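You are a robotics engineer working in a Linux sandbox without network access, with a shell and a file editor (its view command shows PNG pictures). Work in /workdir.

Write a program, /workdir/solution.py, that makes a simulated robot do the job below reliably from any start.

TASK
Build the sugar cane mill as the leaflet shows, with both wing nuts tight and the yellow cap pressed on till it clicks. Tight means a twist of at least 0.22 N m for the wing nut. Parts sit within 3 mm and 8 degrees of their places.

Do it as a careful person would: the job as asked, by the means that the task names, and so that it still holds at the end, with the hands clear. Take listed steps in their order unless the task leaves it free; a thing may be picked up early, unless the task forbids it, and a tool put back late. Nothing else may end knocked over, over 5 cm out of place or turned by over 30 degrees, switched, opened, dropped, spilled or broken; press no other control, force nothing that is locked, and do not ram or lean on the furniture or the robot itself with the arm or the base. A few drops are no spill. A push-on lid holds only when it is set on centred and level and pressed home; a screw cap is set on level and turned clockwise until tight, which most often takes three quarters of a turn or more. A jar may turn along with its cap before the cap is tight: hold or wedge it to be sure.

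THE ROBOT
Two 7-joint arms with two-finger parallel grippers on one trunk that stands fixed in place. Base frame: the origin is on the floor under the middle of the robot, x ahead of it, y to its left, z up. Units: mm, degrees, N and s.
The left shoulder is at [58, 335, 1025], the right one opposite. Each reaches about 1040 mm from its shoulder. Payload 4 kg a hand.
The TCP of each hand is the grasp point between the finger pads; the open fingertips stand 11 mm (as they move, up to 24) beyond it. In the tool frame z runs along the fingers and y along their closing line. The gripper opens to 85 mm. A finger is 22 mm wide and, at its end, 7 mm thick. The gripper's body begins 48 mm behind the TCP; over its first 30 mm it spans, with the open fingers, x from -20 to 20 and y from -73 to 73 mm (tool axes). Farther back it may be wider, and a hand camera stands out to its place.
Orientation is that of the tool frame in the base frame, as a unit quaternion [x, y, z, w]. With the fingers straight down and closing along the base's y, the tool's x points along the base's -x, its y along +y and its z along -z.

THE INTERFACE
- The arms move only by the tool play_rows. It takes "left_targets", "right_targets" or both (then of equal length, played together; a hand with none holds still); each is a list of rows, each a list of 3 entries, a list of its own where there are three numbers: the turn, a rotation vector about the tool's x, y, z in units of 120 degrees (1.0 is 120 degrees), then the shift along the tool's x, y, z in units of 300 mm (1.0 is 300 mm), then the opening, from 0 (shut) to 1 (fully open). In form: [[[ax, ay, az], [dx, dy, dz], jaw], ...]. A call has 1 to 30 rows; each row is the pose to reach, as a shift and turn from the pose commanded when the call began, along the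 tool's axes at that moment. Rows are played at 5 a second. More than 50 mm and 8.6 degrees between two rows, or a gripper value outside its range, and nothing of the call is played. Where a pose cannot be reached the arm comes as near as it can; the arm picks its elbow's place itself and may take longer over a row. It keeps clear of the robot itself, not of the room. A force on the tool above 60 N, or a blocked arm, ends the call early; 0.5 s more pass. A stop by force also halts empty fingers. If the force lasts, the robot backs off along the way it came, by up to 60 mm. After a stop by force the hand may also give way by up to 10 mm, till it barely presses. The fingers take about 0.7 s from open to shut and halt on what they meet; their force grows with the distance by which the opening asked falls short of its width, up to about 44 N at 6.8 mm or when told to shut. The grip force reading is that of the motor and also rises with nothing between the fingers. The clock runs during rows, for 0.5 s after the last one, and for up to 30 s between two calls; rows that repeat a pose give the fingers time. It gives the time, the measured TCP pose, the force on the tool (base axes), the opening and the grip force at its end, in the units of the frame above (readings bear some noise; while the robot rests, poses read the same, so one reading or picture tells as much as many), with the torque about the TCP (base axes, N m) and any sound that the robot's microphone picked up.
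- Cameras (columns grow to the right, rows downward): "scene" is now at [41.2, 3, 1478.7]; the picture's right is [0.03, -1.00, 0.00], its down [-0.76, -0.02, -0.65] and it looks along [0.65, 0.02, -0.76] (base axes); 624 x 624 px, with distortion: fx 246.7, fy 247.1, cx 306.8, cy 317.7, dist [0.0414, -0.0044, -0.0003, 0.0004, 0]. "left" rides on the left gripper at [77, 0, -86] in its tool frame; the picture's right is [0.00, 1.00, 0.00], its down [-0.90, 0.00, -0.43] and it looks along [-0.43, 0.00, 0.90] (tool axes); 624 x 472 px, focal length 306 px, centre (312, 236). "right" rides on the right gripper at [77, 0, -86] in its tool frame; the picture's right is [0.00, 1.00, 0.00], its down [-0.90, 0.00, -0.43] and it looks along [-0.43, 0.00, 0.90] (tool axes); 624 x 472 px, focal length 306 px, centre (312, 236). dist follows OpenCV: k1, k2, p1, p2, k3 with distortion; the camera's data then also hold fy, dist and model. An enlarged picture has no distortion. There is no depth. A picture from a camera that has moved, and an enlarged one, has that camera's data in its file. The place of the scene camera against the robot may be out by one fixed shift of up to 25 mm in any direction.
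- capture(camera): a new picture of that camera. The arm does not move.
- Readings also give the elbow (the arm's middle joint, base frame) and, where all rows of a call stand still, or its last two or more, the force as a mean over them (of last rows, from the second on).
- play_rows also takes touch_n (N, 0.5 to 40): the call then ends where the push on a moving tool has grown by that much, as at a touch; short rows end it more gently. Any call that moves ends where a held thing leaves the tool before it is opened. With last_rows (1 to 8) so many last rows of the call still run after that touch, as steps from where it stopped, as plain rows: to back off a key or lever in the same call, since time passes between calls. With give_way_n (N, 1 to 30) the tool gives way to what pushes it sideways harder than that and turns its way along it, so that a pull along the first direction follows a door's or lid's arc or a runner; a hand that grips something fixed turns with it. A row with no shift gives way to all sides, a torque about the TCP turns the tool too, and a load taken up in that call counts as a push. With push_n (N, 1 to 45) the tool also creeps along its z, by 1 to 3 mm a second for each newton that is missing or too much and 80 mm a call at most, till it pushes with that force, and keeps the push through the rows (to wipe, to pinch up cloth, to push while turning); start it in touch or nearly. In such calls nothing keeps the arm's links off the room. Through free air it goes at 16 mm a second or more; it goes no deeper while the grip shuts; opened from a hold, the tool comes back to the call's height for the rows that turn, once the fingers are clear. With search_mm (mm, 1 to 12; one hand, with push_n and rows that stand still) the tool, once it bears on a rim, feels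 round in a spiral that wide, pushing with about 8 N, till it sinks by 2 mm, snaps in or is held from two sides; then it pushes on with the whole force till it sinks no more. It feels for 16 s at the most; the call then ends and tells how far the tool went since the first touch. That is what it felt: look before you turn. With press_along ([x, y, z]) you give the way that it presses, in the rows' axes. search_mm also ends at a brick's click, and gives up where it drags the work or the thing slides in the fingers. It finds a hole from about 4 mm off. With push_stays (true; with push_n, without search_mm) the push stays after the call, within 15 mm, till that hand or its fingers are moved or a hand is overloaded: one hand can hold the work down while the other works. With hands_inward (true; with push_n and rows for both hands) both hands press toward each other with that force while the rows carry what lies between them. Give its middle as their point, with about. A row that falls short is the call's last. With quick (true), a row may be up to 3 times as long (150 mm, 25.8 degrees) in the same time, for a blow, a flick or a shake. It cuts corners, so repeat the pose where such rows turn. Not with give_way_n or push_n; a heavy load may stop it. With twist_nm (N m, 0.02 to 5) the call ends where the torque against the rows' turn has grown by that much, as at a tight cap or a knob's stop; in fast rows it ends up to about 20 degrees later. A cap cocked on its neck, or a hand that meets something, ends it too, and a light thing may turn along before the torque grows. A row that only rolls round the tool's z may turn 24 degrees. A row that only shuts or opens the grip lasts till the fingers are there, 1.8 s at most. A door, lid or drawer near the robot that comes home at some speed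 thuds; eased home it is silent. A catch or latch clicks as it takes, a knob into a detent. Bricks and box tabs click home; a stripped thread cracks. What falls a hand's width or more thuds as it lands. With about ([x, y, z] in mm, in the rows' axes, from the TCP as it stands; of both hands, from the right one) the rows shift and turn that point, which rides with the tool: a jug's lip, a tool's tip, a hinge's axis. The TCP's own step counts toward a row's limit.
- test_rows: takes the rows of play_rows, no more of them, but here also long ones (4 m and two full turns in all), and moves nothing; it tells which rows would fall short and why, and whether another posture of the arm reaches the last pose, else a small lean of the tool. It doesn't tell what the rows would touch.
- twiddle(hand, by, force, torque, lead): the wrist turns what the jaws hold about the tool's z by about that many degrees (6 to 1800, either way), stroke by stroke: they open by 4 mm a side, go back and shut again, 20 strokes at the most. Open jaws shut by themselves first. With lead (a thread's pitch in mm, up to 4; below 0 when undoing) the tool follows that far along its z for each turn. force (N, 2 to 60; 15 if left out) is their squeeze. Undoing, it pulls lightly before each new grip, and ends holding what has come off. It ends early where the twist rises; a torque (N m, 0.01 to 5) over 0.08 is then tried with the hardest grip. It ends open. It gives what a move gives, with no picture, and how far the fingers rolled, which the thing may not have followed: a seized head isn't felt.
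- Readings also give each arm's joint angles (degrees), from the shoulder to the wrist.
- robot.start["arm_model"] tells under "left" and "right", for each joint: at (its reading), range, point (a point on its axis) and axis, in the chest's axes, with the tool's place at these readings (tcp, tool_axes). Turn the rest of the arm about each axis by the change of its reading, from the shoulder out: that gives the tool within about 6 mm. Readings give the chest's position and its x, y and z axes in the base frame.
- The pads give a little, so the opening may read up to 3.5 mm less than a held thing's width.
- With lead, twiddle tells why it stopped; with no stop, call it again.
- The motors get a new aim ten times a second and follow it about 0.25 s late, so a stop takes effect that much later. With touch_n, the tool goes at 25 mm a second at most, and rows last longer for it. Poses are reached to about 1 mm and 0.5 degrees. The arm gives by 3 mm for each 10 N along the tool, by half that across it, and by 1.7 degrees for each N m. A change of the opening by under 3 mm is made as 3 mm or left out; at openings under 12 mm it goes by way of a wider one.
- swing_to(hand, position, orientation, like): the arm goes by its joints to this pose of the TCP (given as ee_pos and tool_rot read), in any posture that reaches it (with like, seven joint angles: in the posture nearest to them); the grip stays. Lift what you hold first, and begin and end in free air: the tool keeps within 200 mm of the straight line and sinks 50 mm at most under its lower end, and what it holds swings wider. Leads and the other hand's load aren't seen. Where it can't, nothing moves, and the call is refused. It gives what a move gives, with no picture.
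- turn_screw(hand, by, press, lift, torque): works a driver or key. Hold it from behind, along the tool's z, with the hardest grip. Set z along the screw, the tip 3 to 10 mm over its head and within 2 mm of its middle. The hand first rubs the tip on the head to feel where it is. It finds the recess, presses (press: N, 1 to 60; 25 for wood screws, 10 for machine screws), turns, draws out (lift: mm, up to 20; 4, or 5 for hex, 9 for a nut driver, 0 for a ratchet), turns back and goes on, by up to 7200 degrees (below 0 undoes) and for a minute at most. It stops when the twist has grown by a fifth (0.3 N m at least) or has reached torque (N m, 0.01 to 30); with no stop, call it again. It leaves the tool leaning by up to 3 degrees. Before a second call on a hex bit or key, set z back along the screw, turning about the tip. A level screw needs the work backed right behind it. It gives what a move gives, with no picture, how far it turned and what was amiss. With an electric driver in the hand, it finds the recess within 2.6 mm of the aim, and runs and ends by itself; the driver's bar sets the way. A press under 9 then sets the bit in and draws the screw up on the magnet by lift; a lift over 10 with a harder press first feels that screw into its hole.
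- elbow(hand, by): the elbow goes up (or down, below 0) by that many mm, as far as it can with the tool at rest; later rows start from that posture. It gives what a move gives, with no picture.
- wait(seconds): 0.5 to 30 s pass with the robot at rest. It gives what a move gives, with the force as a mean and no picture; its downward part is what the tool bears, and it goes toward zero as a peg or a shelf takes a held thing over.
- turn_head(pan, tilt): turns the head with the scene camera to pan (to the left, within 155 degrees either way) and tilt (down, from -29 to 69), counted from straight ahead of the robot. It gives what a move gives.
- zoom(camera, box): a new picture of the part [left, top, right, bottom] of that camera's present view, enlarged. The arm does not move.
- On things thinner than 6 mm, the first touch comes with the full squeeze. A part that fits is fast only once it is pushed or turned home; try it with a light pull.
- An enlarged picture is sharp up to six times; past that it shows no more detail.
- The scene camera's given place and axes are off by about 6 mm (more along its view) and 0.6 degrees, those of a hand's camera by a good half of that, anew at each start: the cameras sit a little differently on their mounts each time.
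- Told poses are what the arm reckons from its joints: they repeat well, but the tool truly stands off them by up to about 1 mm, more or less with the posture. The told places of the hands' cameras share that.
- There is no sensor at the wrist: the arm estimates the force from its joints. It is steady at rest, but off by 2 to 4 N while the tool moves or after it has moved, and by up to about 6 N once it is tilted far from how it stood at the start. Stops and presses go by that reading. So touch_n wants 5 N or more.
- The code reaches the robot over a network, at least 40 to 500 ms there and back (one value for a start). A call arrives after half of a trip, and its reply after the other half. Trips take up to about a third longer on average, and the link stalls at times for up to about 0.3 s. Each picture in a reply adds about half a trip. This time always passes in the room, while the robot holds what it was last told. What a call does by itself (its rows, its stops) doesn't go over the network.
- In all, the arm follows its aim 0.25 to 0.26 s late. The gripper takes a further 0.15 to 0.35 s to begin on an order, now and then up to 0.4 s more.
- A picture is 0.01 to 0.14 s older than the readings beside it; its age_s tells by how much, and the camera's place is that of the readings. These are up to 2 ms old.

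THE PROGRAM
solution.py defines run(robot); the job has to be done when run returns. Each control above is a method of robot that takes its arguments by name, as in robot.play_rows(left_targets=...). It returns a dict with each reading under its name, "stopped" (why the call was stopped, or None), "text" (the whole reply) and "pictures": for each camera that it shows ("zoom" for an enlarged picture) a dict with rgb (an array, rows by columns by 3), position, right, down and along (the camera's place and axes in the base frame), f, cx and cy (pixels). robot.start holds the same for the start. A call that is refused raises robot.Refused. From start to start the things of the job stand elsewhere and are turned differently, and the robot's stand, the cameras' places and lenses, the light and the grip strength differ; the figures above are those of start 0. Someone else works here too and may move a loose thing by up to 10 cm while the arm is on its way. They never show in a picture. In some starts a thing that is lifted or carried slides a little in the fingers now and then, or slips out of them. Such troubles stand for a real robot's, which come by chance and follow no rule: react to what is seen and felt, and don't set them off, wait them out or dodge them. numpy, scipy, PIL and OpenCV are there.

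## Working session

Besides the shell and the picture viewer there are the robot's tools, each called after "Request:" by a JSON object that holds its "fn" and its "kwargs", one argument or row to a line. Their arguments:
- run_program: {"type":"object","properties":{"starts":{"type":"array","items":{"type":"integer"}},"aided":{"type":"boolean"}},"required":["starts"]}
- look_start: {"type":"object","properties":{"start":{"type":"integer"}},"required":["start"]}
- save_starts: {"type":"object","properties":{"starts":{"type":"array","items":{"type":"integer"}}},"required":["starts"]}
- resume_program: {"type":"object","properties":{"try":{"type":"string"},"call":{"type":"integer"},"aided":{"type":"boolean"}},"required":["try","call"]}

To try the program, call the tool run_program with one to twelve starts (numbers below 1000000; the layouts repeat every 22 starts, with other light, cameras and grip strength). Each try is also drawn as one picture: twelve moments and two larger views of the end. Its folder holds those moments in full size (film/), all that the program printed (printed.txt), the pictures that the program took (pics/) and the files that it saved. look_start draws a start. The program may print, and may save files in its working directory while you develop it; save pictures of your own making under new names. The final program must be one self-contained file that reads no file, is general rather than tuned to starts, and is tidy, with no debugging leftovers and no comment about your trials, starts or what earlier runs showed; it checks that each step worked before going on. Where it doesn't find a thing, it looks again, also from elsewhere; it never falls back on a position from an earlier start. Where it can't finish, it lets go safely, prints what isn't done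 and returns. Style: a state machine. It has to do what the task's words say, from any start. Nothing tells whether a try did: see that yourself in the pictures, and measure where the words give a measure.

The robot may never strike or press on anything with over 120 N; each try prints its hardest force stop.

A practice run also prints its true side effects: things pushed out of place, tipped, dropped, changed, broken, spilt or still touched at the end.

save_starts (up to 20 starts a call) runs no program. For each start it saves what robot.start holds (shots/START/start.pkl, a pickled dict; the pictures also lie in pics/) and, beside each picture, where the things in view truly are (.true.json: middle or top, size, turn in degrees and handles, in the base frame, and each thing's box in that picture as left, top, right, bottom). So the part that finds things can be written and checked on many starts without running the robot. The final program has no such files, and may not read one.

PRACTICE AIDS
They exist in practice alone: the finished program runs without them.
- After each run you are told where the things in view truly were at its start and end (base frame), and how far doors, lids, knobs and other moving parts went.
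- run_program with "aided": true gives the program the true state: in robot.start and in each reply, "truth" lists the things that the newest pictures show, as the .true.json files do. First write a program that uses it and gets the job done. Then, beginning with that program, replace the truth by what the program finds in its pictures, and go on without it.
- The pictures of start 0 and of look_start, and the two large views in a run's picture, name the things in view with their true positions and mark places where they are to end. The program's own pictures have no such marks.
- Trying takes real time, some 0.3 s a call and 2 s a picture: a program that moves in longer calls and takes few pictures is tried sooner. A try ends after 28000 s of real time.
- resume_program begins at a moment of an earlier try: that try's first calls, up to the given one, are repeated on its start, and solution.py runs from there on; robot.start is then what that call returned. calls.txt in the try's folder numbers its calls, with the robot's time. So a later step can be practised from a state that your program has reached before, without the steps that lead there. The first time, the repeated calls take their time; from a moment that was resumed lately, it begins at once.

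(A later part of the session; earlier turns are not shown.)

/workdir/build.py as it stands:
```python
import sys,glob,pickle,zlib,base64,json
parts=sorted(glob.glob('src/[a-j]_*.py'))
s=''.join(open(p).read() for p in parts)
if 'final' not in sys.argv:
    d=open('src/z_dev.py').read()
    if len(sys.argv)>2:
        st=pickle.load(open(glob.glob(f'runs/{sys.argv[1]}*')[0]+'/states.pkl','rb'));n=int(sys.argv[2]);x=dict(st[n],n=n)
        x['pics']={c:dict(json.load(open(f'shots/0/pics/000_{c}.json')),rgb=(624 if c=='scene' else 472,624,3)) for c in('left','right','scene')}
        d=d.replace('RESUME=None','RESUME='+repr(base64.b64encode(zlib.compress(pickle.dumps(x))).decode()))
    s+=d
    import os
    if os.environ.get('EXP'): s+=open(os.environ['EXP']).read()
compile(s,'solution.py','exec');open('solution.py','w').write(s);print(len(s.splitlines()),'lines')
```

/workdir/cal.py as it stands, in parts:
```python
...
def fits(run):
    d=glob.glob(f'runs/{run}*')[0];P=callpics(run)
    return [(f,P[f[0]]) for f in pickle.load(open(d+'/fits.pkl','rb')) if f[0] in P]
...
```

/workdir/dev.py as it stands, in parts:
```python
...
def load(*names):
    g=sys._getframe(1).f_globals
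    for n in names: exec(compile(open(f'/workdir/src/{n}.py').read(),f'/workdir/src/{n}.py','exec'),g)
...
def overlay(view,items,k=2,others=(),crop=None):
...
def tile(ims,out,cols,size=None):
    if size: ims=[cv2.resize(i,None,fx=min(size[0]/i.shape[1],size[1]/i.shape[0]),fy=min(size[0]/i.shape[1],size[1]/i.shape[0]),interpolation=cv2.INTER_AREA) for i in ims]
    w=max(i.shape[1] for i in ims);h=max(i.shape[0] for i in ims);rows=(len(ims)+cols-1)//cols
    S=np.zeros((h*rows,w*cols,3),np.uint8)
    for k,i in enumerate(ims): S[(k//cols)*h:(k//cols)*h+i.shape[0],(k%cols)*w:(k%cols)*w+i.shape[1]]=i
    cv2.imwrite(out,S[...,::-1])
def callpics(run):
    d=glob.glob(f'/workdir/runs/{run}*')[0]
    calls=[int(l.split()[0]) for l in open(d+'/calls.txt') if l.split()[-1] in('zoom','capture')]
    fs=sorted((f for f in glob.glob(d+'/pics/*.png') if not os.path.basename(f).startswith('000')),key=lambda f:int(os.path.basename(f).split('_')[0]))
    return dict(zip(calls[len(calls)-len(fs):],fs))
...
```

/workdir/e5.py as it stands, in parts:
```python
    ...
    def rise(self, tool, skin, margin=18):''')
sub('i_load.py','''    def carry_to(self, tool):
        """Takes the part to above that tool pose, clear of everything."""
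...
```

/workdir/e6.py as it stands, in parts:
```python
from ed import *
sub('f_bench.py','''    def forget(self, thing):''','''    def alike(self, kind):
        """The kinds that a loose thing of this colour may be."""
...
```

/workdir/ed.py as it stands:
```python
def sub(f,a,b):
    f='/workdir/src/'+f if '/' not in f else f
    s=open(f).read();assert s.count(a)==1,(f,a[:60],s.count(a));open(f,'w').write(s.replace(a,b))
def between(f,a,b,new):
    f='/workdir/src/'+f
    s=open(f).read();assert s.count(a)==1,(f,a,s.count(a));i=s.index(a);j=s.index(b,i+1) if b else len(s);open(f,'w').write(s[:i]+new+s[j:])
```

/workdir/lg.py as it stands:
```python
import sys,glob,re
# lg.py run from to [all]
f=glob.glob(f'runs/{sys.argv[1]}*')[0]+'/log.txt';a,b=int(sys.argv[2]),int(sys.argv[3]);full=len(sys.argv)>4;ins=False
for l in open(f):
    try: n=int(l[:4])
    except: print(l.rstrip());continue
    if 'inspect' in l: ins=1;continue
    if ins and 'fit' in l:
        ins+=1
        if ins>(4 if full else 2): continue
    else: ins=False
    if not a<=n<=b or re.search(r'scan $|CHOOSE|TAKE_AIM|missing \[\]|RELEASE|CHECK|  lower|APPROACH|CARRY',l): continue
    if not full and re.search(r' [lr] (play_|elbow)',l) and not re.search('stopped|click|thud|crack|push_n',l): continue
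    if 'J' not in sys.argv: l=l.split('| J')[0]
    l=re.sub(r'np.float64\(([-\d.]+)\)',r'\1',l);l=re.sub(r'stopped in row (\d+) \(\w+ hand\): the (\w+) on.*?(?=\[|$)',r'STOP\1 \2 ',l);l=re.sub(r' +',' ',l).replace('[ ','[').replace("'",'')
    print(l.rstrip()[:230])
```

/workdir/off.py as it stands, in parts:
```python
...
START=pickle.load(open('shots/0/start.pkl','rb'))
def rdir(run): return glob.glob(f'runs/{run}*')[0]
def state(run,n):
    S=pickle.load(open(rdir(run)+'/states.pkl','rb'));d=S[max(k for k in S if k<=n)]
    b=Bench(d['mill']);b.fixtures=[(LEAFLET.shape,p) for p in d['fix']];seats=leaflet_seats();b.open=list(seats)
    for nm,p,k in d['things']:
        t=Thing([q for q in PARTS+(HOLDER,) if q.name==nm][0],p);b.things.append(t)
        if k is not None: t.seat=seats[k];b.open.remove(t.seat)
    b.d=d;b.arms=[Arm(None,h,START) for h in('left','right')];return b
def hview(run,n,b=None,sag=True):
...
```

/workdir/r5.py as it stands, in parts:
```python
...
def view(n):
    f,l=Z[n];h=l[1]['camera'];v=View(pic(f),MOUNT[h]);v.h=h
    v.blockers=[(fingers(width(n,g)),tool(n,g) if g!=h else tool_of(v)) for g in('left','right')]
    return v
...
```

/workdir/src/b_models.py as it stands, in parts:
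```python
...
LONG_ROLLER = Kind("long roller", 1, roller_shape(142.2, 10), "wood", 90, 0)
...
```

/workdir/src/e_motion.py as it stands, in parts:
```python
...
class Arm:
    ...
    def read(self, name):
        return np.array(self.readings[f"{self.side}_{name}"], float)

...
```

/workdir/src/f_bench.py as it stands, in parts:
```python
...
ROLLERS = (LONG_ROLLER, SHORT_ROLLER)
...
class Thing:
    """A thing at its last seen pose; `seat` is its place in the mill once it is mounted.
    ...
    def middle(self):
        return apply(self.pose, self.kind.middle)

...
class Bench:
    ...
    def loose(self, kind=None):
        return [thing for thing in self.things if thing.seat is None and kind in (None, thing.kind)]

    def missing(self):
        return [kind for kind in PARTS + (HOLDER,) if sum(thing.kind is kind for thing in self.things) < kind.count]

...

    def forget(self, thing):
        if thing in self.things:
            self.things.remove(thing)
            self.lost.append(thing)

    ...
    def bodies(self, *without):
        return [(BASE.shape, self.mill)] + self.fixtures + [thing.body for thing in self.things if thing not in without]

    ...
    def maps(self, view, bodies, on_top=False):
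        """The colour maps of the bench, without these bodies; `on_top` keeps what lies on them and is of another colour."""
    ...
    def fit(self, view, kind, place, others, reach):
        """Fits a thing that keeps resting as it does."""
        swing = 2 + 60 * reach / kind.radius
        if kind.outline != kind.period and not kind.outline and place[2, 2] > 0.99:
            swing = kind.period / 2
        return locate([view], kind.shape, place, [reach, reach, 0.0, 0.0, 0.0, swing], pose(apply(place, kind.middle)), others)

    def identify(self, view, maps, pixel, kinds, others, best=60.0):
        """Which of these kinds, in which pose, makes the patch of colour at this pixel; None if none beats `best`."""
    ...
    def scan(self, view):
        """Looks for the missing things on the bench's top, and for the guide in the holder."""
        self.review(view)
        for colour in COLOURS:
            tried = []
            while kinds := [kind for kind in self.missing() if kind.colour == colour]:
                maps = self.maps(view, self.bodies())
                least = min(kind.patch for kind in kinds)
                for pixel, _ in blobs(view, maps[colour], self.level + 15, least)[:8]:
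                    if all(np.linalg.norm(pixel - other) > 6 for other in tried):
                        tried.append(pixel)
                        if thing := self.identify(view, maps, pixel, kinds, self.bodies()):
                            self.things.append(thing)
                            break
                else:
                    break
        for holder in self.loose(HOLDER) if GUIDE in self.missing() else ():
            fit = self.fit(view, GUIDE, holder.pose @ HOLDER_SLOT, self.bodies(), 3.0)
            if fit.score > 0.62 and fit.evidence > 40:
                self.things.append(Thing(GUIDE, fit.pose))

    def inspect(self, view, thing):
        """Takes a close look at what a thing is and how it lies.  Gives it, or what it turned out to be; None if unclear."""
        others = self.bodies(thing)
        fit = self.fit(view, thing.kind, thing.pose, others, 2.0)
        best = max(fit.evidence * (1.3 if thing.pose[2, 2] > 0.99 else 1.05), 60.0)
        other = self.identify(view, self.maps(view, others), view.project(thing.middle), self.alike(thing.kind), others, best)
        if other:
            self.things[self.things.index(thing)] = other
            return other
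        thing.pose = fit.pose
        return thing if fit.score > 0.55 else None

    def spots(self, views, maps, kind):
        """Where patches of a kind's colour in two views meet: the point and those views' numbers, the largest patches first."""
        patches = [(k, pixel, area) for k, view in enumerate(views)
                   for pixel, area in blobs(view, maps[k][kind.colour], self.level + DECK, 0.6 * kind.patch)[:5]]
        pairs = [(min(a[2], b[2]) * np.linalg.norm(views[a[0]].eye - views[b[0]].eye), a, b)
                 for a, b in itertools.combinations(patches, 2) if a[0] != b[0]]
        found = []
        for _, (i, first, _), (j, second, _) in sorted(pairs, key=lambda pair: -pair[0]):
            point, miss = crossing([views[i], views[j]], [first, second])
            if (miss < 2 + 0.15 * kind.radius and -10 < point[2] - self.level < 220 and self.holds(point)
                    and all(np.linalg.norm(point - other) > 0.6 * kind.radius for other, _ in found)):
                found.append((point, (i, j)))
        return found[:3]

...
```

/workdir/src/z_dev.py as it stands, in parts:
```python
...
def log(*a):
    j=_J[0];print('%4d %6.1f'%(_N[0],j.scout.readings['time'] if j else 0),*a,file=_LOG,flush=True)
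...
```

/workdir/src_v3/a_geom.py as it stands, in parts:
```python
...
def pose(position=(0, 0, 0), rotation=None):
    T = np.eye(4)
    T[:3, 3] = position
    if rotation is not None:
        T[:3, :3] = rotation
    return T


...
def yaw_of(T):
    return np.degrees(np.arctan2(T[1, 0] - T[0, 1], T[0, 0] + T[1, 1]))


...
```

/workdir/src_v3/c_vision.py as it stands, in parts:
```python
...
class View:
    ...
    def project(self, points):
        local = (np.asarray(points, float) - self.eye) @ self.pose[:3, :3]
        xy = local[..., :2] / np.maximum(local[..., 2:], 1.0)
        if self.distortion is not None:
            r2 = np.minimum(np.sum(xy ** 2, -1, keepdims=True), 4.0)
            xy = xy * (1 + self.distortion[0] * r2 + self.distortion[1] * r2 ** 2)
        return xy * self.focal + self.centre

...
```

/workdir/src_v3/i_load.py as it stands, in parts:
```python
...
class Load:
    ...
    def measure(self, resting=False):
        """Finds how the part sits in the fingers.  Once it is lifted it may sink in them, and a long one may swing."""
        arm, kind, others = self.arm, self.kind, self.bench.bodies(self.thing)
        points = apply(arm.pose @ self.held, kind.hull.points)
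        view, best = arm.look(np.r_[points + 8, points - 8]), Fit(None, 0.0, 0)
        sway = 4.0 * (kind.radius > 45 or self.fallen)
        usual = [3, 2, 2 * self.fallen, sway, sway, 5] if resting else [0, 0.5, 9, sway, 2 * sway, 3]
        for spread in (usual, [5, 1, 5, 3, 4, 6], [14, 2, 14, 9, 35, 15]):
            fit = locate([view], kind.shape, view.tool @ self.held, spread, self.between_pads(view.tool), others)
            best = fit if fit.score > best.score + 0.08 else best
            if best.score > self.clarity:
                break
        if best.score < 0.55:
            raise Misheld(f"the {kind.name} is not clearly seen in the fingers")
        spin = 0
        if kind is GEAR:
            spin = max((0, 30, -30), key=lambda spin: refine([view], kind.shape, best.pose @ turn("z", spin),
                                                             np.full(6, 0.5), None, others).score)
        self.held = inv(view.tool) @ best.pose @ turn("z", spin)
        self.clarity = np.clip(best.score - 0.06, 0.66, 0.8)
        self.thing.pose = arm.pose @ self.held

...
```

Request:
{"fn": "resume_program", "kwargs": {
  "try": "026_start15",
  "call": 231
}}

```text
start 15: the program ran to its end; ended at 1484 s after 390 calls; force stops 0; side effects: none; picture: runs/028_start15/film.png
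truly, at the start (base frame, mm): brass bush middle [663.0, 180.0, 729.0], turned 126.0 degrees; short roller middle [470.0, 364.0, 782.0], turned -171.0 degrees; red gear wheel middle [495.0, -391.0, 731.0], turned 138.0 degrees; brass bush middle [721.0, -501.0, 729.0], turned -40.0 degrees; long drive roller middle [694.0, 436.0, 796.0], turned 157.0 degrees; red gear wheel middle [628.0, -359.0, 731.0], turned -175.0 degrees; brass bush middle [731.0, -428.0, 729.0], turned -175.0 degrees; short roller middle [740.0, 138.0, 782.0], turned -171.0 degrees; red gear wheel middle [565.0, -547.0, 731.0], turned -45.0 degrees; cane guide middle [558.0, 162.0, 759.0], turned 0.0 degrees; top beam middle [495.0, -91.0, 728.0], turned -93.0 degrees; mill crank middle [776.0, -312.0, 755.0], turned -104.0 degrees; wing nut middle [897.0, 154.0, 730.0], turned 100.0 degrees; wing nut middle [830.0, 257.0, 730.0], turned -162.0 degrees; yellow shaft cap middle [483.0, -472.0, 728.0], turned -99.0 degrees; wooden roller holder middle [558.0, 272.0, 731.0], turned -90.0 degrees
truly, at the end (base frame, mm): short roller middle [640.0, -113.0, 815.0], turned -165.0 degrees; red gear wheel middle [640.0, -113.0, 867.0], turned 105.0 degrees; long drive roller middle [640.0, -59.0, 829.0], turned -178.0 degrees; red gear wheel middle [640.0, -4.0, 867.0], turned -165.0 degrees; short roller middle [640.0, -5.0, 815.0], turned -165.0 degrees; red gear wheel middle [640.0, -59.0, 867.0], turned 0.0 degrees; cane guide middle [598.0, -33.0, 795.0], turned 90.0 degrees; top beam middle [639.0, -59.0, 848.0], turned -90.0 degrees; mill crank middle [684.0, -57.0, 911.0], turned 3.0 degrees; wing nut middle [640.0, 56.0, 866.0], turned 156.0 degrees; wing nut middle [640.0, -176.0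, 866.0], turned 147.0 degrees; yellow shaft cap middle [640.0, -59.0, 904.0], turned -83.0 degrees; pan support middle [590.0, 820.0, 742.0], turned -94.0 degrees
setback 324 set_down stopped in row 11 (left hand): the held thing left the tool; the commanded pose is now the measured one 
setback 469 grasp the fingers did not get hold of the gear 
end: calls 621 time 1483.5 real 1475 cpu 493
```

```bash
cd /workdir; python lg.py 028_start15 231 262 J | sed 's/F \[[^]]*\]//' | cut -c1-170 | head -30; echo ...; python lg.py 028_start15 318 360 | cut -c1-170;  echo ...; python lg.py 028_start15 455 492 | cut -c1-170
```

```text
 231 469.8 RECOVER
 232 470.9 l play_ 3 [640.3 58.6 891.3] w27.7  Tz0.07 | J [5 80 -103 50 -90 -106 175] nom [25 53 0 52 0 75 27] E [473 309 1106]
 233 471.9 l play_ 2 [639.9 59.6 899.2] w27.7  Tz0.14 | J [5 79 -103 50 -90 -106 175] nom [25 52 0 51 0 76 26] E [472 309 1111]
 234 474.9 l play_ 12 [418. 91.1 1053.5] w27.7  Tz0.15 | J [-10 50 -99 83 -129 -101 133] nom [34 17 0 84 0 79 0] E [374 395 1297]
 235 478.1 l elbow 0 {by: 130.43} [417.9 90.8 1053.5] w27.7  Tz0.16 | J [15 19 -26 84 -171 -79 172] nom [34 17 0 84 0 79 0] E [193 301 1423]
 236 489.5 l swing 0 {position: array([417.6, 90.4, 1054.9])} [417.6 90.1 1054.9] w27.7  Tz0.15 | J [32 17 -2 84 0 78 0] nom [34 17 0 84 0 79 0] E [167 269 1427]
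 237 490.3 l play_ 1 [417.6 90.1 1054.8] w27.7  Tz0.14 | J [32 17 -2 84 0 78 0] nom [34 17 0 84 0 79 0] E [167 269 1427]
 238 493.1 l play_ 11 [550.4 57.3 929.4] w85.0  Tz0.17 | J [43 30 11 94 9 41 -40] nom [36 29 0 93 18 42 -47] E [217 192 1390]
 239 493.1 missing [wing nut] cpu0.7
 240 494.8 l play_ 1 [550.4 57.4 929.6] w85.0  Tz0.16 | J [43 30 11 94 9 41 -40] nom [36 29 0 93 18 42 -47] E [217 192 1390]
 241 497.0 l play_ 8 [551.4 -54.5 928.3] w85.0  Tz0.14 | J [52 38 12 77 9 50 -48] nom [45 38 0 77 18 52 -55] E [228 127 1353]
 242 497.0 missing [wing nut] cpu2.3
 242 497.0 admit
 242 497.0 admit [(wing nut, 0.8, 1224)] (array([640.2, 56.7, 875.8]), 0)
 242 497.0 EXAMINE
 243 527.4 l play_ 1 [551.3 -54.4 928.3] w85.0  Tz0.17 | J [52 38 12 77 9 50 -48] nom [45 38 0 77 18 52 -55] E [228 128 1353]
 244 529.6 l play_ 8 [580.2 57.2 951.4] w85.0  Tz0.12 | J [34 36 6 75 1 61 -30] nom [30 36 0 75 6 61 -33] E [268 199 1366]
 247 531.3 l play_ 1 [580.1 57. 951.4] w85.0  Tz0.12 | J [34 36 6 75 1 61 -30] nom [30 36 0 75 6 61 -33] E [268 199 1366]
 248 533.1 l play_ 6 [580.7 -13.4 950.9] w85.0  Tz0.17 | J [39 41 6 65 2 66 -36] nom [36 41 0 65 6 66 -38] E [278 159 1341]
 250 534.0 l play_ 1 [580.8 -13.4 951. ] w85.0  Tz0.19 | J [39 41 6 65 2 66 -36] nom [36 41 0 65 6 66 -39] E [278 159 1341]
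 251 536.2 l play_ 8 [579.9 127.4 951.2] w85.0  Tz0.29 | J [28 32 7 82 0 57 -22] nom [23 31 0 82 5 57 -26] E [258 232 1383]
 252 536.2 forget
 252 536.2 forgot wing nut [640.2 56.7 875.8]
 252 536.2 admit
 252 536.2 admit [(wing nut, 0.74, 1770), (cap, 0.44, 987), (wing nut, 0.74, 1770), (cap, 0.48, 1020), (wing nut, 0.74, 1770), (cap, 0.47, 956)] (array([640.1, 57. , 875.
 252 536.2 plan wing nut [640.1 57. 875.4] lean0 left w 18 tilt 0 roll 0 open 34 cost2.2 seat [-0. 116. 96.] cpu0.4
 252 536.2 GRASP wing nut
 253 567.2 l play_ 1 [579.8 127.4 951. ] w85.0  Tz0.30 | J [28 32 7 82 0 57 -22] nom [23 31 0 82 5 57 -26] E [258 232 1383]
 254 571.8 l play_ 20 [640.7 56.9 945.1] w33.5  Tz0.22 | J [34 52 26 45 -21 86 -113] nom [25 51 0 44 0 84 -123] E [340 147 1280]
 255 574.8 l play_ 12 {touch_n: 8.0} [640.3 57.1 889.2] w33.5  Tz0.18 | J [35 54 26 52 -21 78 -112] nom [25 53 0 51 0 76 -123] E [345 139 1269]
...
 319 766.2 fit wing nut 0.74 616 [0. 0. -0. 0. 0. -0.]
 319 766.2 plan wing nut [830.6 258.8 732.9] lean0 left w 18 tilt 20 roll 0 open 34 cost3.3 STOP [-120. 0. -40.] cpu2.3
 319 766.2 GRASP wing nut
 323 776.2 fit wing nut 0.84 552 [-0.2 -0.1 0. 0. 0. -4.1]
 323 776.2 SET_DOWN
 324 780.0 l play_ 22 [653.4 151. 871.6] w0.0 F [-0.8 1.2 0.4] Tz0.14 stopped in row 11 (left hand): the held thing left the tool thud
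 324 780.0 setback stopped in row 11 (left hand): the held thing left the tool; the commanded pose is now the measured one
 324 780.0 LOSE
 324 780.0 forget
 324 780.0 forgot wing nut [658. 149.6 856.6]
 325 781.4 RECOVER
 328 784.5 EXAMINE
 338 796.6 forget
 338 796.6 forgot wing nut [652.5 186. 732.9]
 338 796.6 admit
 338 796.6 admit [(wing nut, 0.55, 1755), (cap, 0.47, 981), (wing nut, 0.78, 1657), (cap, 0.5, 1046)] (array([652.7, 186. , 732.9]), 180)
 338 796.6 plan wing nut [652.7 186. 732.9] lean180 left w 40 tilt -120 roll 0 open 56 cost16.0 STOP [-160. 10. -31.] cpu20.4
 338 796.6 GRASP wing nut
 344 840.6 fit wing nut 0.87 556 [-0.3 -0.1 0. -0.1 -0.2 0.2]
 344 840.6 SET_DOWN
 348 853.7 fit wing nut 0.87 556 [0. 0. -0. 0. 0. 0.]
 351 858.1 l play_ 8 {touch_n: 7.0} [480. -46.9 745.6] w40.2 F [-0.9 1.1 2.9] Tz0.26 stopped in row 7 (left hand): TOUCH
 351 858.1 -> 1.85
 353 860.9 EXAMINE
...
 455 1171.6 SCREW
 456 1178.4 r play_ 30 {twist_nm: 0.5} [639.8 -175.3 886.4] w17.9 F [-0.3 -2.6 0.9] Tz-0.12 stopped in row 27 (right hand): the torque grew by the amount asked yaw-59.8
 456 1178.4 TIGHTEN
 461 1183.3 fit wing nut 0.80 612 [0.1 -0.8 -0. -0. -0. 33.1]
 461 1183.3 fit wing nut 0.80 612 [0. -0.5 -0.7 -0.1 0. 33.1]
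 461 1183.3 plan gear [567.4 -544.5 733.9] lean0 right w 26 tilt 0 roll 0 open 42 cost-0.1 seat [0. 0. 96.] cpu1.0
 464 1189.8 fit gear 0.79 900 [0. 0. -0. -0. 0. 0.]
 464 1189.8 plan gear [566. -545.9 733.9] lean0 right w 26 tilt 0 roll 0 open 42 cost-2.1 seat [0. 0. 96.] cpu0.3
 464 1189.8 GRASP gear
 469 1203.3 setback the fingers did not get hold of the gear
 469 1203.3 EXAMINE
 472 1206.4 forget
 472 1206.4 forgot gear [566. -545.9 733.9]
 476 1210.7 forget
 476 1210.7 forgot gear [566. -545.9 733.9]
 476 1210.7 admit
 476 1210.7 admit [(gear, 0.17, 1800)] None
 476 1210.7 RECOVER
 479 1216.6 EXAMINE
 486 1228.7 forget
 486 1228.7 forgot gear [481.3 -596.6 733.9]
 486 1228.7 admit
 486 1228.7 admit [(gear, 0.74, 1800), (gear, 0.74, 1800)] (array([481.5, -596.7, 733.9]), 0)
 486 1228.7 plan gear [481.5 -596.7 733.9] lean0 right w 26 tilt -20 roll 0 open 42 cost2.8 seat [0. 0. 96.] cpu0.8
 486 1228.7 GRASP gear
 491 1269.9 fit gear 0.53 900 [-2.7 -0.2 0. -0. -0. -0.4]
 491 1269.9 fit gear 0.77 900 [0. -0.2 -2.5 0. 0. -0. ]
```

```bash
cd /workdir && python lg.py 026_start9 468 515 | cut -c1-150; echo ....; python lg.py 026_start19 92 112 | cut -c1-150
```

```text
 469 1104.1 fit crank 0.75 578 [0. 0. 0. -0. 0. -0.]
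 469 1104.1 plan crank [764.6 -141.6 756.4] lean0 right w 26 tilt 20 roll 0 open 42 cost-0.6 seat [0. -0. 118.] cpu0.2
 469 1104.1 GRASP crank
 473 1113.2 fit crank 0.79 528 [-3.2 1.3 0. -3.3 3.2 -3.1]
 476 1121.4 fit crank 0.74 507 [0. -0.3 0.2 -0.2 0.7 -0.3]
 477 1121.4 fit site 0.71 539 [1.4 -1.2 -0. -0. -0. -0. ]
 477 1121.4 INSERT crank
 480 1125.6 fit crank 0.75 507 [0. -0. 0.2 0.1 -0.1 -0. ]
 482 1129.3 -> 5.78
 483 1131.2 r play_ 3 {touch_n: 9.0} [636.8 -7.9 913.3] w25.9 F [-0.2 4.3 1.9] Tz-0.07 stopped in row 3 (right hand): TOUCH
 483 1131.2 -> 4.32
 486 1134.7 fit crank 0.66 556 [-0.3 0.3 -0. -0. -0. 0.3]
 486 1134.7 fit crank 0.74 561 [1.4 -0. 3.5 -0.7 -3.8 0.3]
 486 1134.7 setback the crank does not sit in its place
 486 1134.7 EXAMINE
 496 1147.9 forget
 496 1147.9 forgot crank [683.9 -11.3 920.6]
 496 1147.9 admit
 496 1147.9 admit [(crank, 0.72, 1747)] (array([686.4, -10.4, 915.5]), 3)
 496 1147.9 plan crank [686.4 -10.4 915.5] lean3 right w 26 tilt 10 roll 0 open 42 cost1.2 seat [0. -0. 118.] cpu0.2
 496 1147.9 GRASP crank
 501 1160.0 fit crank 0.74 512 [-1. -0.7 1.4 0.4 1.2 0.4]
 503 1162.9 fit crank 0.75 522 [-0. 0. -0.6 0.1 -0. -0.2]
 504 1162.9 fit site 0.80 527 [0.9 -1.1 0. -0. -0. 0. ]
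 504 1162.9 INSERT crank
 507 1166.9 fit crank 0.75 523 [-0. -0. -0.1 -0. 0.3 0. ]
 509 1170.6 -> 3.93
 510 1172.2 r play_ 3 {touch_n: 9.0} [639.7 -12. 906.5] w25.9 F [-0.5 4.4 1.9] Tz-0.06 stopped in row 3 (right hand): TOUCH
 510 1172.2 -> 1.24
 513 1175.2 fit crank 0.71 566 [0.6 -0.5 -0. -0. -0. 0.1]
 513 1175.2 fit crank 0.73 573 [0.8 -0.3 0.7 0.5 -0.9 0.2]
 513 1175.2 plan cap [817.8 -271.8 729.9] lean0 right w 24 tilt 20 roll 0 open 40 cost-0.9 seat [0. -0. 135.6] cpu0.3
....
 93 248.9 fit long roller 0.65 777 [-0. 0. -0. -0. -0. 0.2]
 93 248.9 plan long roller [755.9 287.7 796.3] lean0 left w 14 tilt 10 roll 0 open 30 cost-1.3 seat [0. 0. -6.6] cpu0.5
 93 248.9 GRASP long roller
 97 258.3 fit long roller 0.60 666 [-0.3 -0.3 0. -0.1 0. 2. ]
 97 258.3 fit long roller 0.62 666 [0. -0.3 -1. -0.1 0.1 2.2]
 97 258.3 fit long roller 0.58 500 [-3. 0.5 -2.9 -0.9 -16.4 -9.3]
 99 264.2 fit long roller 0.59 664 [-0. 0. -0.5 -0. -0.6 -0.1]
 99 264.2 fit long roller 0.59 665 [0.1 0. -0.9 0. -0.5 0. ]
 99 264.2 fit long roller 0.55 499 [-1.4 0.6 -7.1 -0.4 -16.5 -12.7]
 100 264.2 fit site 0.89 900 [0.7 -0.9 -0. -0. 0. -0. ]
 100 264.2 INSERT long roller
 103 270.6 fit long roller 0.49 588 [-0. 0.5 -1.7 -3.7 -6.1 3.1]
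 103 270.6 fit long roller 0.57 665 [-0. -0. 0.2 -0. 0. -0.3]
 103 270.6 fit long roller 0.55 545 [-2.5 0.7 -3.4 0.2 -16.2 -16.1]
 103 270.6 setback the long roller is not clearly seen in the fingers
 103 270.6 PUT_ASIDE
 106 279.9 fit long roller 0.60 666 [0. 0. 0.2 -0. 0.4 0.4]
 106 279.9 fit long roller 0.59 665 [0.1 -0. -0.3 -0.1 0.2 0.8]
 106 279.9 fit long roller 0.54 506 [-1. 0.4 -9.1 -0.4 -15.9 -12.5]
 107 279.9 fit site 0.67 346 [-0.9 1.1 -0. 0. -0. 0.1]
 107 279.9 INSERT long roller
 110 286.1 fit long roller 0.61 663 [-0. 0.1 -0. 0.2 -0.3 -1. ]
 110 286.1 fit long roller 0.60 662 [-0. 0.1 0.1 0.2 -0.3 -1.1]
 110 286.1 fit long roller 0.62 663 [-0. 0.1 -0. 0.2 -0.3 -1.1]
 112 291.3 -> -0.95
```

```bash
cd /workdir && cat > /tmp/v.py <<'E'
from off import *
F=pickle.load(open(rdir('026_start19')+'/fits.pkl','rb'))
ims=[]
for n in (97,103):
    fs=[f for f in F if f[0]==n and f[1]=='long roller'];v=hview('026_start19',n)
    for f in fs[:2]:
        v.pose=f[2];ims.append(overlay(v,[(LONG_ROLLER.shape,f[4])],1))
tile(ims[1:],'/tmp/a.png',3)
E
cp /tmp/v.py v1.py; python v1.py
```

```text
(no output)
```

View /tmp/a.png

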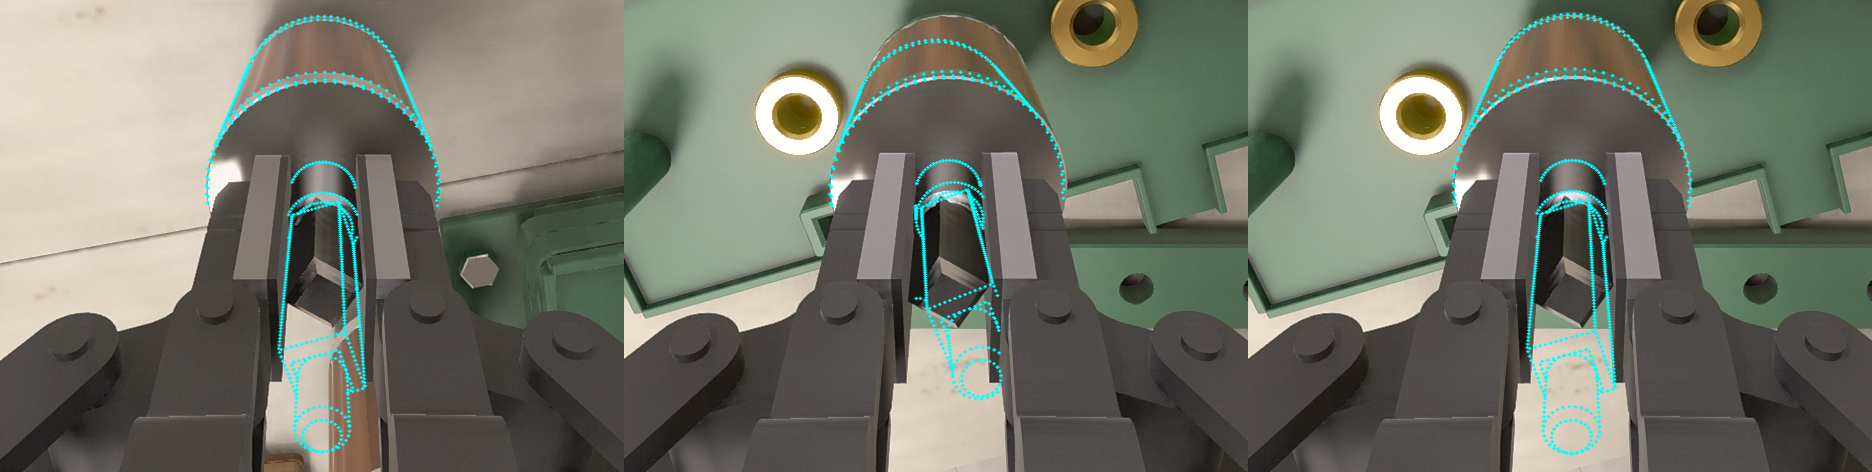

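```bash
cd /workdir && grep -n "" runs/026_start19/log.txt | sed -n '1,400p' | awk '$2+0>=88 && $2+0<=94 || $2+0>=112 && $2+0<=135' | grep -v " play_\|elbow\|CHOOSE\|scan $" | cut -d: -f2- | sed 's/  */ /g' | cut -c1-140 | head -70; python - <<'E'
import pickle,numpy as np
S=pickle.load(open('/workdir/runs/026_start19/states.pkl','rb'))
for n in sorted(S):
    if n<140: print(n,[(t[0][:5],t[1][:2,3].round().astype(int).tolist()) for t in S[n]['things'] if 'roller' in t[0]])
E
```

```text
 89 240.0 CHECK 
 90 240.0 fit bush 0.89 481 [-0. -0.5 -0. 0. -0. 0.6]
 90 240.0 fit bush 0.96 481 [-0.2 -0.5 -1. 0.2 -0.1 0. ]
 90 240.0 plan long roller [754.6 288.5 796.3] lean0 left w 14 tilt 10 roll 0 open 30 cost0.7 seat [ 0. 0. -6.6] cpu2.2
 90 240.0 APPROACH 
 93 248.9 missing [] cpu1.2
 93 248.9 inspect 
 93 248.9 fit long roller 0.65 777 [-0. 0. -0. -0. -0. 0.2]
 93 248.9 plan long roller [755.9 287.7 796.3] lean0 left w 14 tilt 10 roll 0 open 30 cost-1.3 seat [ 0. 0. -6.6] cpu0.5
 93 248.9 GRASP long roller
 112 291.3 -> -0.95
 112 291.3 RELEASE 
 114 295.2 CHECK 
 115 295.2 fit long roller 0.51 764 [-0.4 -0.8 -0. -0. 0. 0.6]
 115 295.2 fit long roller 0.56 734 [-0.5 -0.9 -1.8 0. -0.1 1.4]
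 118 301.2 fit long roller 0.48 781 [-0.4 -0.5 -0. -0. 0. -5.8]
 118 301.2 fit long roller 0.52 750 [-1.6 -0.6 -2.2 0.1 0.6 -5.6]
 121 307.6 fit long roller 0.47 769 [-0.6 -0.8 -0. -0. 0. -4.5]
 121 307.6 fit long roller 0.54 739 [-1.7 -0.5 -2.2 0.2 0.4 -3.4]
 124 314.7 fit long roller 0.47 775 [-0.6 -0.2 -0. -0. 0. 7.4]
 124 314.7 fit long roller 0.52 748 [-0.8 -1.2 -2.1 -0.4 0.1 13. ]
 127 322.7 fit long roller 0.51 775 [-0.4 -1.1 -0. -0. 0. 4.5]
 127 322.7 fit long roller 0.57 745 [-1.1 -0.8 -2.2 0. 0.2 -0.3]
 127 322.7 plan long roller [582.3 551.4 802.8] lean0 left w 14 tilt 0 roll 0 open 30 cost-0.0 seat [ 0. 0. -6.6] cpu1.9
 127 322.7 APPROACH 
 130 330.2 forget 
 130 330.2 forgot long roller [582.3 551.4 802.8]
 130 330.2 missing ['long roller'] cpu1.1
 130 330.2 RECOVER 
 133 335.8 missing ['long roller'] cpu1.5
20 [('long ', [755, 289]), ('short', [474, 481]), ('short', [651, 281])]
23 [('long ', [755, 289]), ('short', [474, 481]), ('short', [651, 281])]
50 [('long ', [755, 289]), ('short', [474, 481]), ('short', [651, 281])]
53 [('long ', [755, 289]), ('short', [474, 481]), ('short', [651, 281])]
70 [('long ', [755, 289]), ('short', [474, 481]), ('short', [651, 281])]
73 [('long ', [755, 289]), ('short', [474, 481]), ('short', [651, 281])]
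90 [('long ', [755, 289]), ('short', [474, 481]), ('short', [651, 281])]
93 [('long ', [756, 288]), ('short', [474, 481]), ('short', [652, 281])]
127 [('long ', [582, 551]), ('short', [474, 481]), ('short', [652, 281])]
130 [('short', [476, 481]), ('short', [652, 281])]
139 [('short', [476, 481]), ('short', [651, 282]), ('long ', [582, 551])]
```

```bash
cd /workdir && cat runs/026_start19/printed.txt; grep -E " plan |setback|forgot" runs/026_start19/log.txt | awk '$1>=127 && $1<=230' | sed 's/  */ /g' | cut -c1-130; python - <<'E'
import json,glob
for f in sorted(glob.glob('/workdir/shots/19/pics/*scene*.true.json'))[:1]:
    d=json.load(open(f));d=d.get('things',d) if isinstance(d,dict) else d
    for t in d:
        if 'roller' in t['name']: print(t['name'],t.get('centre'))
E
cat > v1.py <<'E'
from off import *
ims=[]
for n in (93,):
    b=state('026_start19',n);v=hview('026_start19',n)
    t=min(b.loose(),key=lambda t:np.linalg.norm(t.middle[:2]-[755,288]))
    for k in ROLLERS:
        for reach in (2,3):
            f=b.fit(v,k,t.pose,b.bodies(t),reach);print(k.name,reach,f.score,f.count,f.evidence,yaw_of(f.pose))
        ims.append(overlay(v,[(k.shape,f.pose)],3,crop=90))
    ims.append(overlay(v,[],1))
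tile(ims,'/tmp/a.png',3,(500,500))
E
python v1.py
```

```text
setback 103 insert the long roller is not clearly seen in the fingers
end: calls 548 time 1483.6 real 2063 cpu 396
 127 322.7 plan long roller [582.3 551.4 802.8] lean0 left w 14 tilt 0 roll 0 open 30 cost-0.0 seat [ 0. 0. -6.6] cpu1.9
 130 330.2 forgot long roller [582.3 551.4 802.8]
 149 422.4 forgot long roller [582.1 551.1 801.9]
 149 422.4 plan short roller [582.1 551.4 787.2] lean0 left w 14 tilt 0 roll 0 open 30 cost2.0 seat [ 0. 54. -6.6] cpu0.7
 165 459.4 plan short roller [476. 480.8 782.2] lean0 left w 14 tilt 0 roll 0 open 30 cost1.9 seat [ -0. -54. -6.6] cpu1.0
 178 485.9 forgot long roller [475.8 481. 796.3]
 178 485.9 plan long roller [475.6 481. 796.3] lean0 left w 14 tilt 0 roll 0 open 30 cost2.0 seat [ 0. 0. -6.6] cpu0.5
 194 523.7 plan short roller [651.9 280.6 782.2] lean0 left w 14 tilt 0 roll 0 open 30 cost3.3 seat [ -0. -54. -6.6] cpu0.5
 197 529.8 plan short roller [651.5 280.8 782.2] lean0 left w 14 tilt 0 roll 0 open 30 cost1.3 seat [ -0. -54. -6.6] cpu0.5
 212 559.6 plan cane guide [565. 343.6 759.2] lean0 left w 64 tilt 0 roll 0 open 80 cost2.7 seat [-42. 27. 0.] cpu0.2
 215 568.1 plan cane guide [565. 345.2 759.2] lean0 left w 64 tilt 0 roll 0 open 80 cost0.7 seat [-42. 27. 0.] cpu0.1
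 230 597.7 plan top beam [512.7 41.7 728.2] lean0 left w 42 tilt 0 roll 0 open 58 cost3.7 seat [ 0. 0. 80.] cpu0.3
short roller [756.0, 288.0, 782.0]
long drive roller [476.0, 482.0, 796.0]
short roller [652.0, 281.0, 782.0]
wooden roller holder [575.0, 455.0, 731.0]
long roller 2 0.648481254826965 777 154.21993500055174 4.239160488744816
long roller 3 0.6487265486208524 778 154.6092548270232 4.31486323151018
short roller 2 0.7753809180170682 648 210.84683487506018 22.458101640516354
short roller 3 0.7743107603693902 648 210.15337271936482 22.858769865669167
```

View /tmp/a.png

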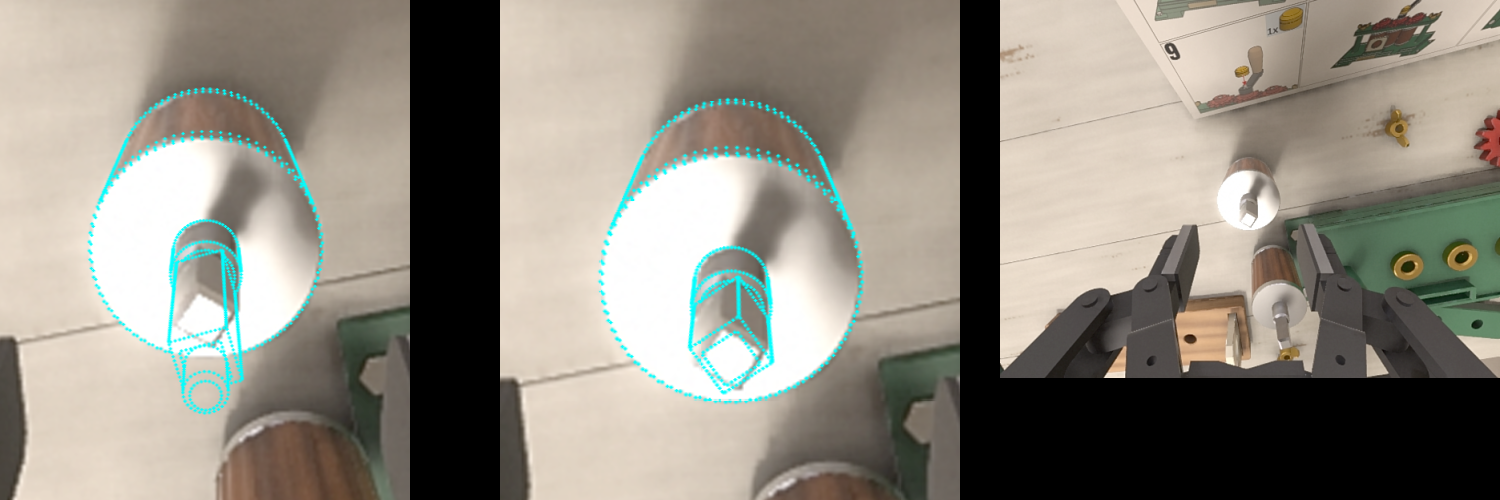

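```bash
cd /workdir && cat > v2.py <<'E'
from off import *
res=[]
for d in sorted(glob.glob('runs/026*')):
    run=d[5:];k=int(run.split('start')[1])%22
    tr=[]
    for f in glob.glob(f'shots/{k}/pics/*scene*.true.json'):
        j=json.load(open(f));j=j.get('things',j) if isinstance(j,dict) else j
        tr+=[t for t in j if 'roller' in t['name'] and 'holder' not in t['name']]
    L=open(d+'/log.txt').read().split('\n')
    F=pickle.load(open(d+'/fits.pkl','rb'))
    for i,l in enumerate(L):
        if 'inspect' in l and 'roller' in L[i+1]:
            n=int(l[:4]);f0=[f for f in F if f[0]==n][0]
            rr=run+'' 
            try:
                b=state(run if run!='026_start1' else '026_start1/',n);v=hview(run if run!='026_start1' else '026_start1/',n,b)
            except Exception as e: print(run,n,e);continue
            t=min(b.loose(),key=lambda t:np.linalg.norm(t.pose[:2,3]-f0[4][:2,3]))
            fs=[b.fit(v,q,f0[4],b.bodies(t),2.0) for q in ROLLERS]
            T=min(tr,key=lambda x:np.linalg.norm(np.array(x['centre'][:2])-f0[4][:2,3])) if tr else None
            print(run[4:],n,f0[1][:5],T and (T['name'][:5],round(np.linalg.norm(np.array(T['centre'][:2])-f0[4][:2,3]))),'L %.2f %d S %.2f %d'%(fs[0].score,fs[0].evidence,fs[1].score,fs[1].evidence))
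E
sed -i "s#def rdir(run): return glob.glob(f'runs/{run}\*')\[0\]#def rdir(run): return min(glob.glob(f'runs/{run.rstrip(\"/\")}*'),key=len)#" off.py
sed -i "s#d=glob.glob(f'/workdir/runs/{run}\*')\[0\]#d=min(glob.glob(f'/workdir/runs/{run.rstrip(\"/\")}*'),key=len)#" dev.py
sed -i "s#f=glob.glob(f'runs/{sys.argv\[1\]}\*')\[0\]#f=min(glob.glob(f'runs/{sys.argv[1]}*'),key=len)#" lg.py
sed -i "s#glob.glob(f'runs/{sys.argv\[1\]}\*')\[0\]#min(glob.glob(f'runs/{sys.argv[1]}*'),key=len)#" build.py
python v2.py
```

```text
start1 97 short ('short', 1) L 0.69 180 S 0.86 257
start1 115 long  ('long ', 1) L 0.85 312 S 0.76 201
start1 133 short ('short', 1) L 0.66 162 S 0.80 219
start12 113 long  ('long ', 1) L 0.79 266 S 0.72 177
start12 131 short ('short', 1) L 0.66 167 S 0.82 237
start12 149 short ('short', 1) L 0.66 164 S 0.81 236
start13 98 long  ('long ', 1) L 0.81 268 S 0.72 178
start13 116 short ('short', 1) L 0.67 171 S 0.84 249
start13 134 short ('short', 2) L 0.63 139 S 0.82 240
start15 87 short ('short', 2) L 0.66 161 S 0.83 246
start15 105 long  ('long ', 1) L 0.81 259 S 0.74 193
start15 124 short ('short', 1) L 0.70 190 S 0.83 240
start17 85 short ('short', 1) L 0.62 131 S 0.80 229
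start17 103 short ('short', 0) L 0.66 161 S 0.84 254
start17 121 long  ('long ', 1) L 0.80 278 S 0.73 178
start19 93 long  ('short', 0) L 0.65 154 S 0.78 210
start19 168 short ('long ', 1) L 0.81 284 S 0.73 179
start19 197 short ('short', 1) L 0.76 237 S 0.83 243
start2 122 short ('short', 1) L 0.63 137 S 0.77 197
start2 140 short ('short', 1) L 0.65 152 S 0.80 219
start2 158 long  ('long ', 126) L 0.77 233 S 0.67 128
start25 89 short ('short', 1) L 0.56 84 S 0.74 187
start25 107 short ('short', 1) L 0.58 99 S 0.75 197
start25 125 long  ('long ', 1) L 0.74 228 S 0.70 161
start9 103 long  ('long ', 1) L 0.78 250 S 0.70 164
start9 121 short ('short', 1) L 0.56 85 S 0.75 192
start9 139 short ('short', 1) L 0.63 143 S 0.78 213
```

```bash
cd /workdir && cat > /tmp/e.py <<'E'
from ed import *
between('f_bench.py','    def inspect(self, view, thing):','    def spots(','''    def inspect(self, view, thing):
        """Takes a close look at what a thing is and how it lies.  Gives it, or what it turned out to be; None if unclear."""
        others, alike = self.bodies(thing), self.alike(thing.kind)
        fits = {kind: self.fit(view, kind, thing.pose, others, 2.0) for kind in (alike if thing.kind in ROLLERS else [thing.kind])}
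        kind, fit = max(fits.items(), key=lambda entry: entry[1].score)
        best = max(fit.evidence * (1.3 if thing.pose[2, 2] > 0.99 else 1.05), 60.0)
        other = self.identify(view, self.maps(view, others), view.project(thing.middle), alike, others, best)
        if other or kind is not thing.kind:
            self.things.remove(thing)
            return self.add(other or Thing(kind, fit.pose))
        thing.pose = fit.pose
        return thing if fit.score > 0.55 else None

''')
sub('f_bench.py','''    def forget(self, thing):''','''    def add(self, thing):
        """Notes a thing.  If that makes one too many of its kind, an earlier one must be of a like kind that is missing."""
        self.things.append(thing)
        if sum(other.kind is thing.kind for other in self.things) > thing.kind.count:
            earlier = self.loose(thing.kind)[0]
            earlier.kind = next((kind for kind in self.alike(thing.kind) if kind in self.missing()), thing.kind)
        return thing

    def forget(self, thing):''')
sub('f_bench.py','''                self.things.append(thing)
                return thing
        return None''','''                return self.add(thing)
        return None''')
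sub('i_load.py','''            best = fit if fit.score > best.score + 0.08 else best
            if best.score > self.clarity:''','''            best = fit if fit.score > best.score + (0.08 if best.score > 0.55 else 0.03) else best
            if best.score > self.clarity:''')
E
python /tmp/e.py; python build.py
```

```text
2599 lines
```

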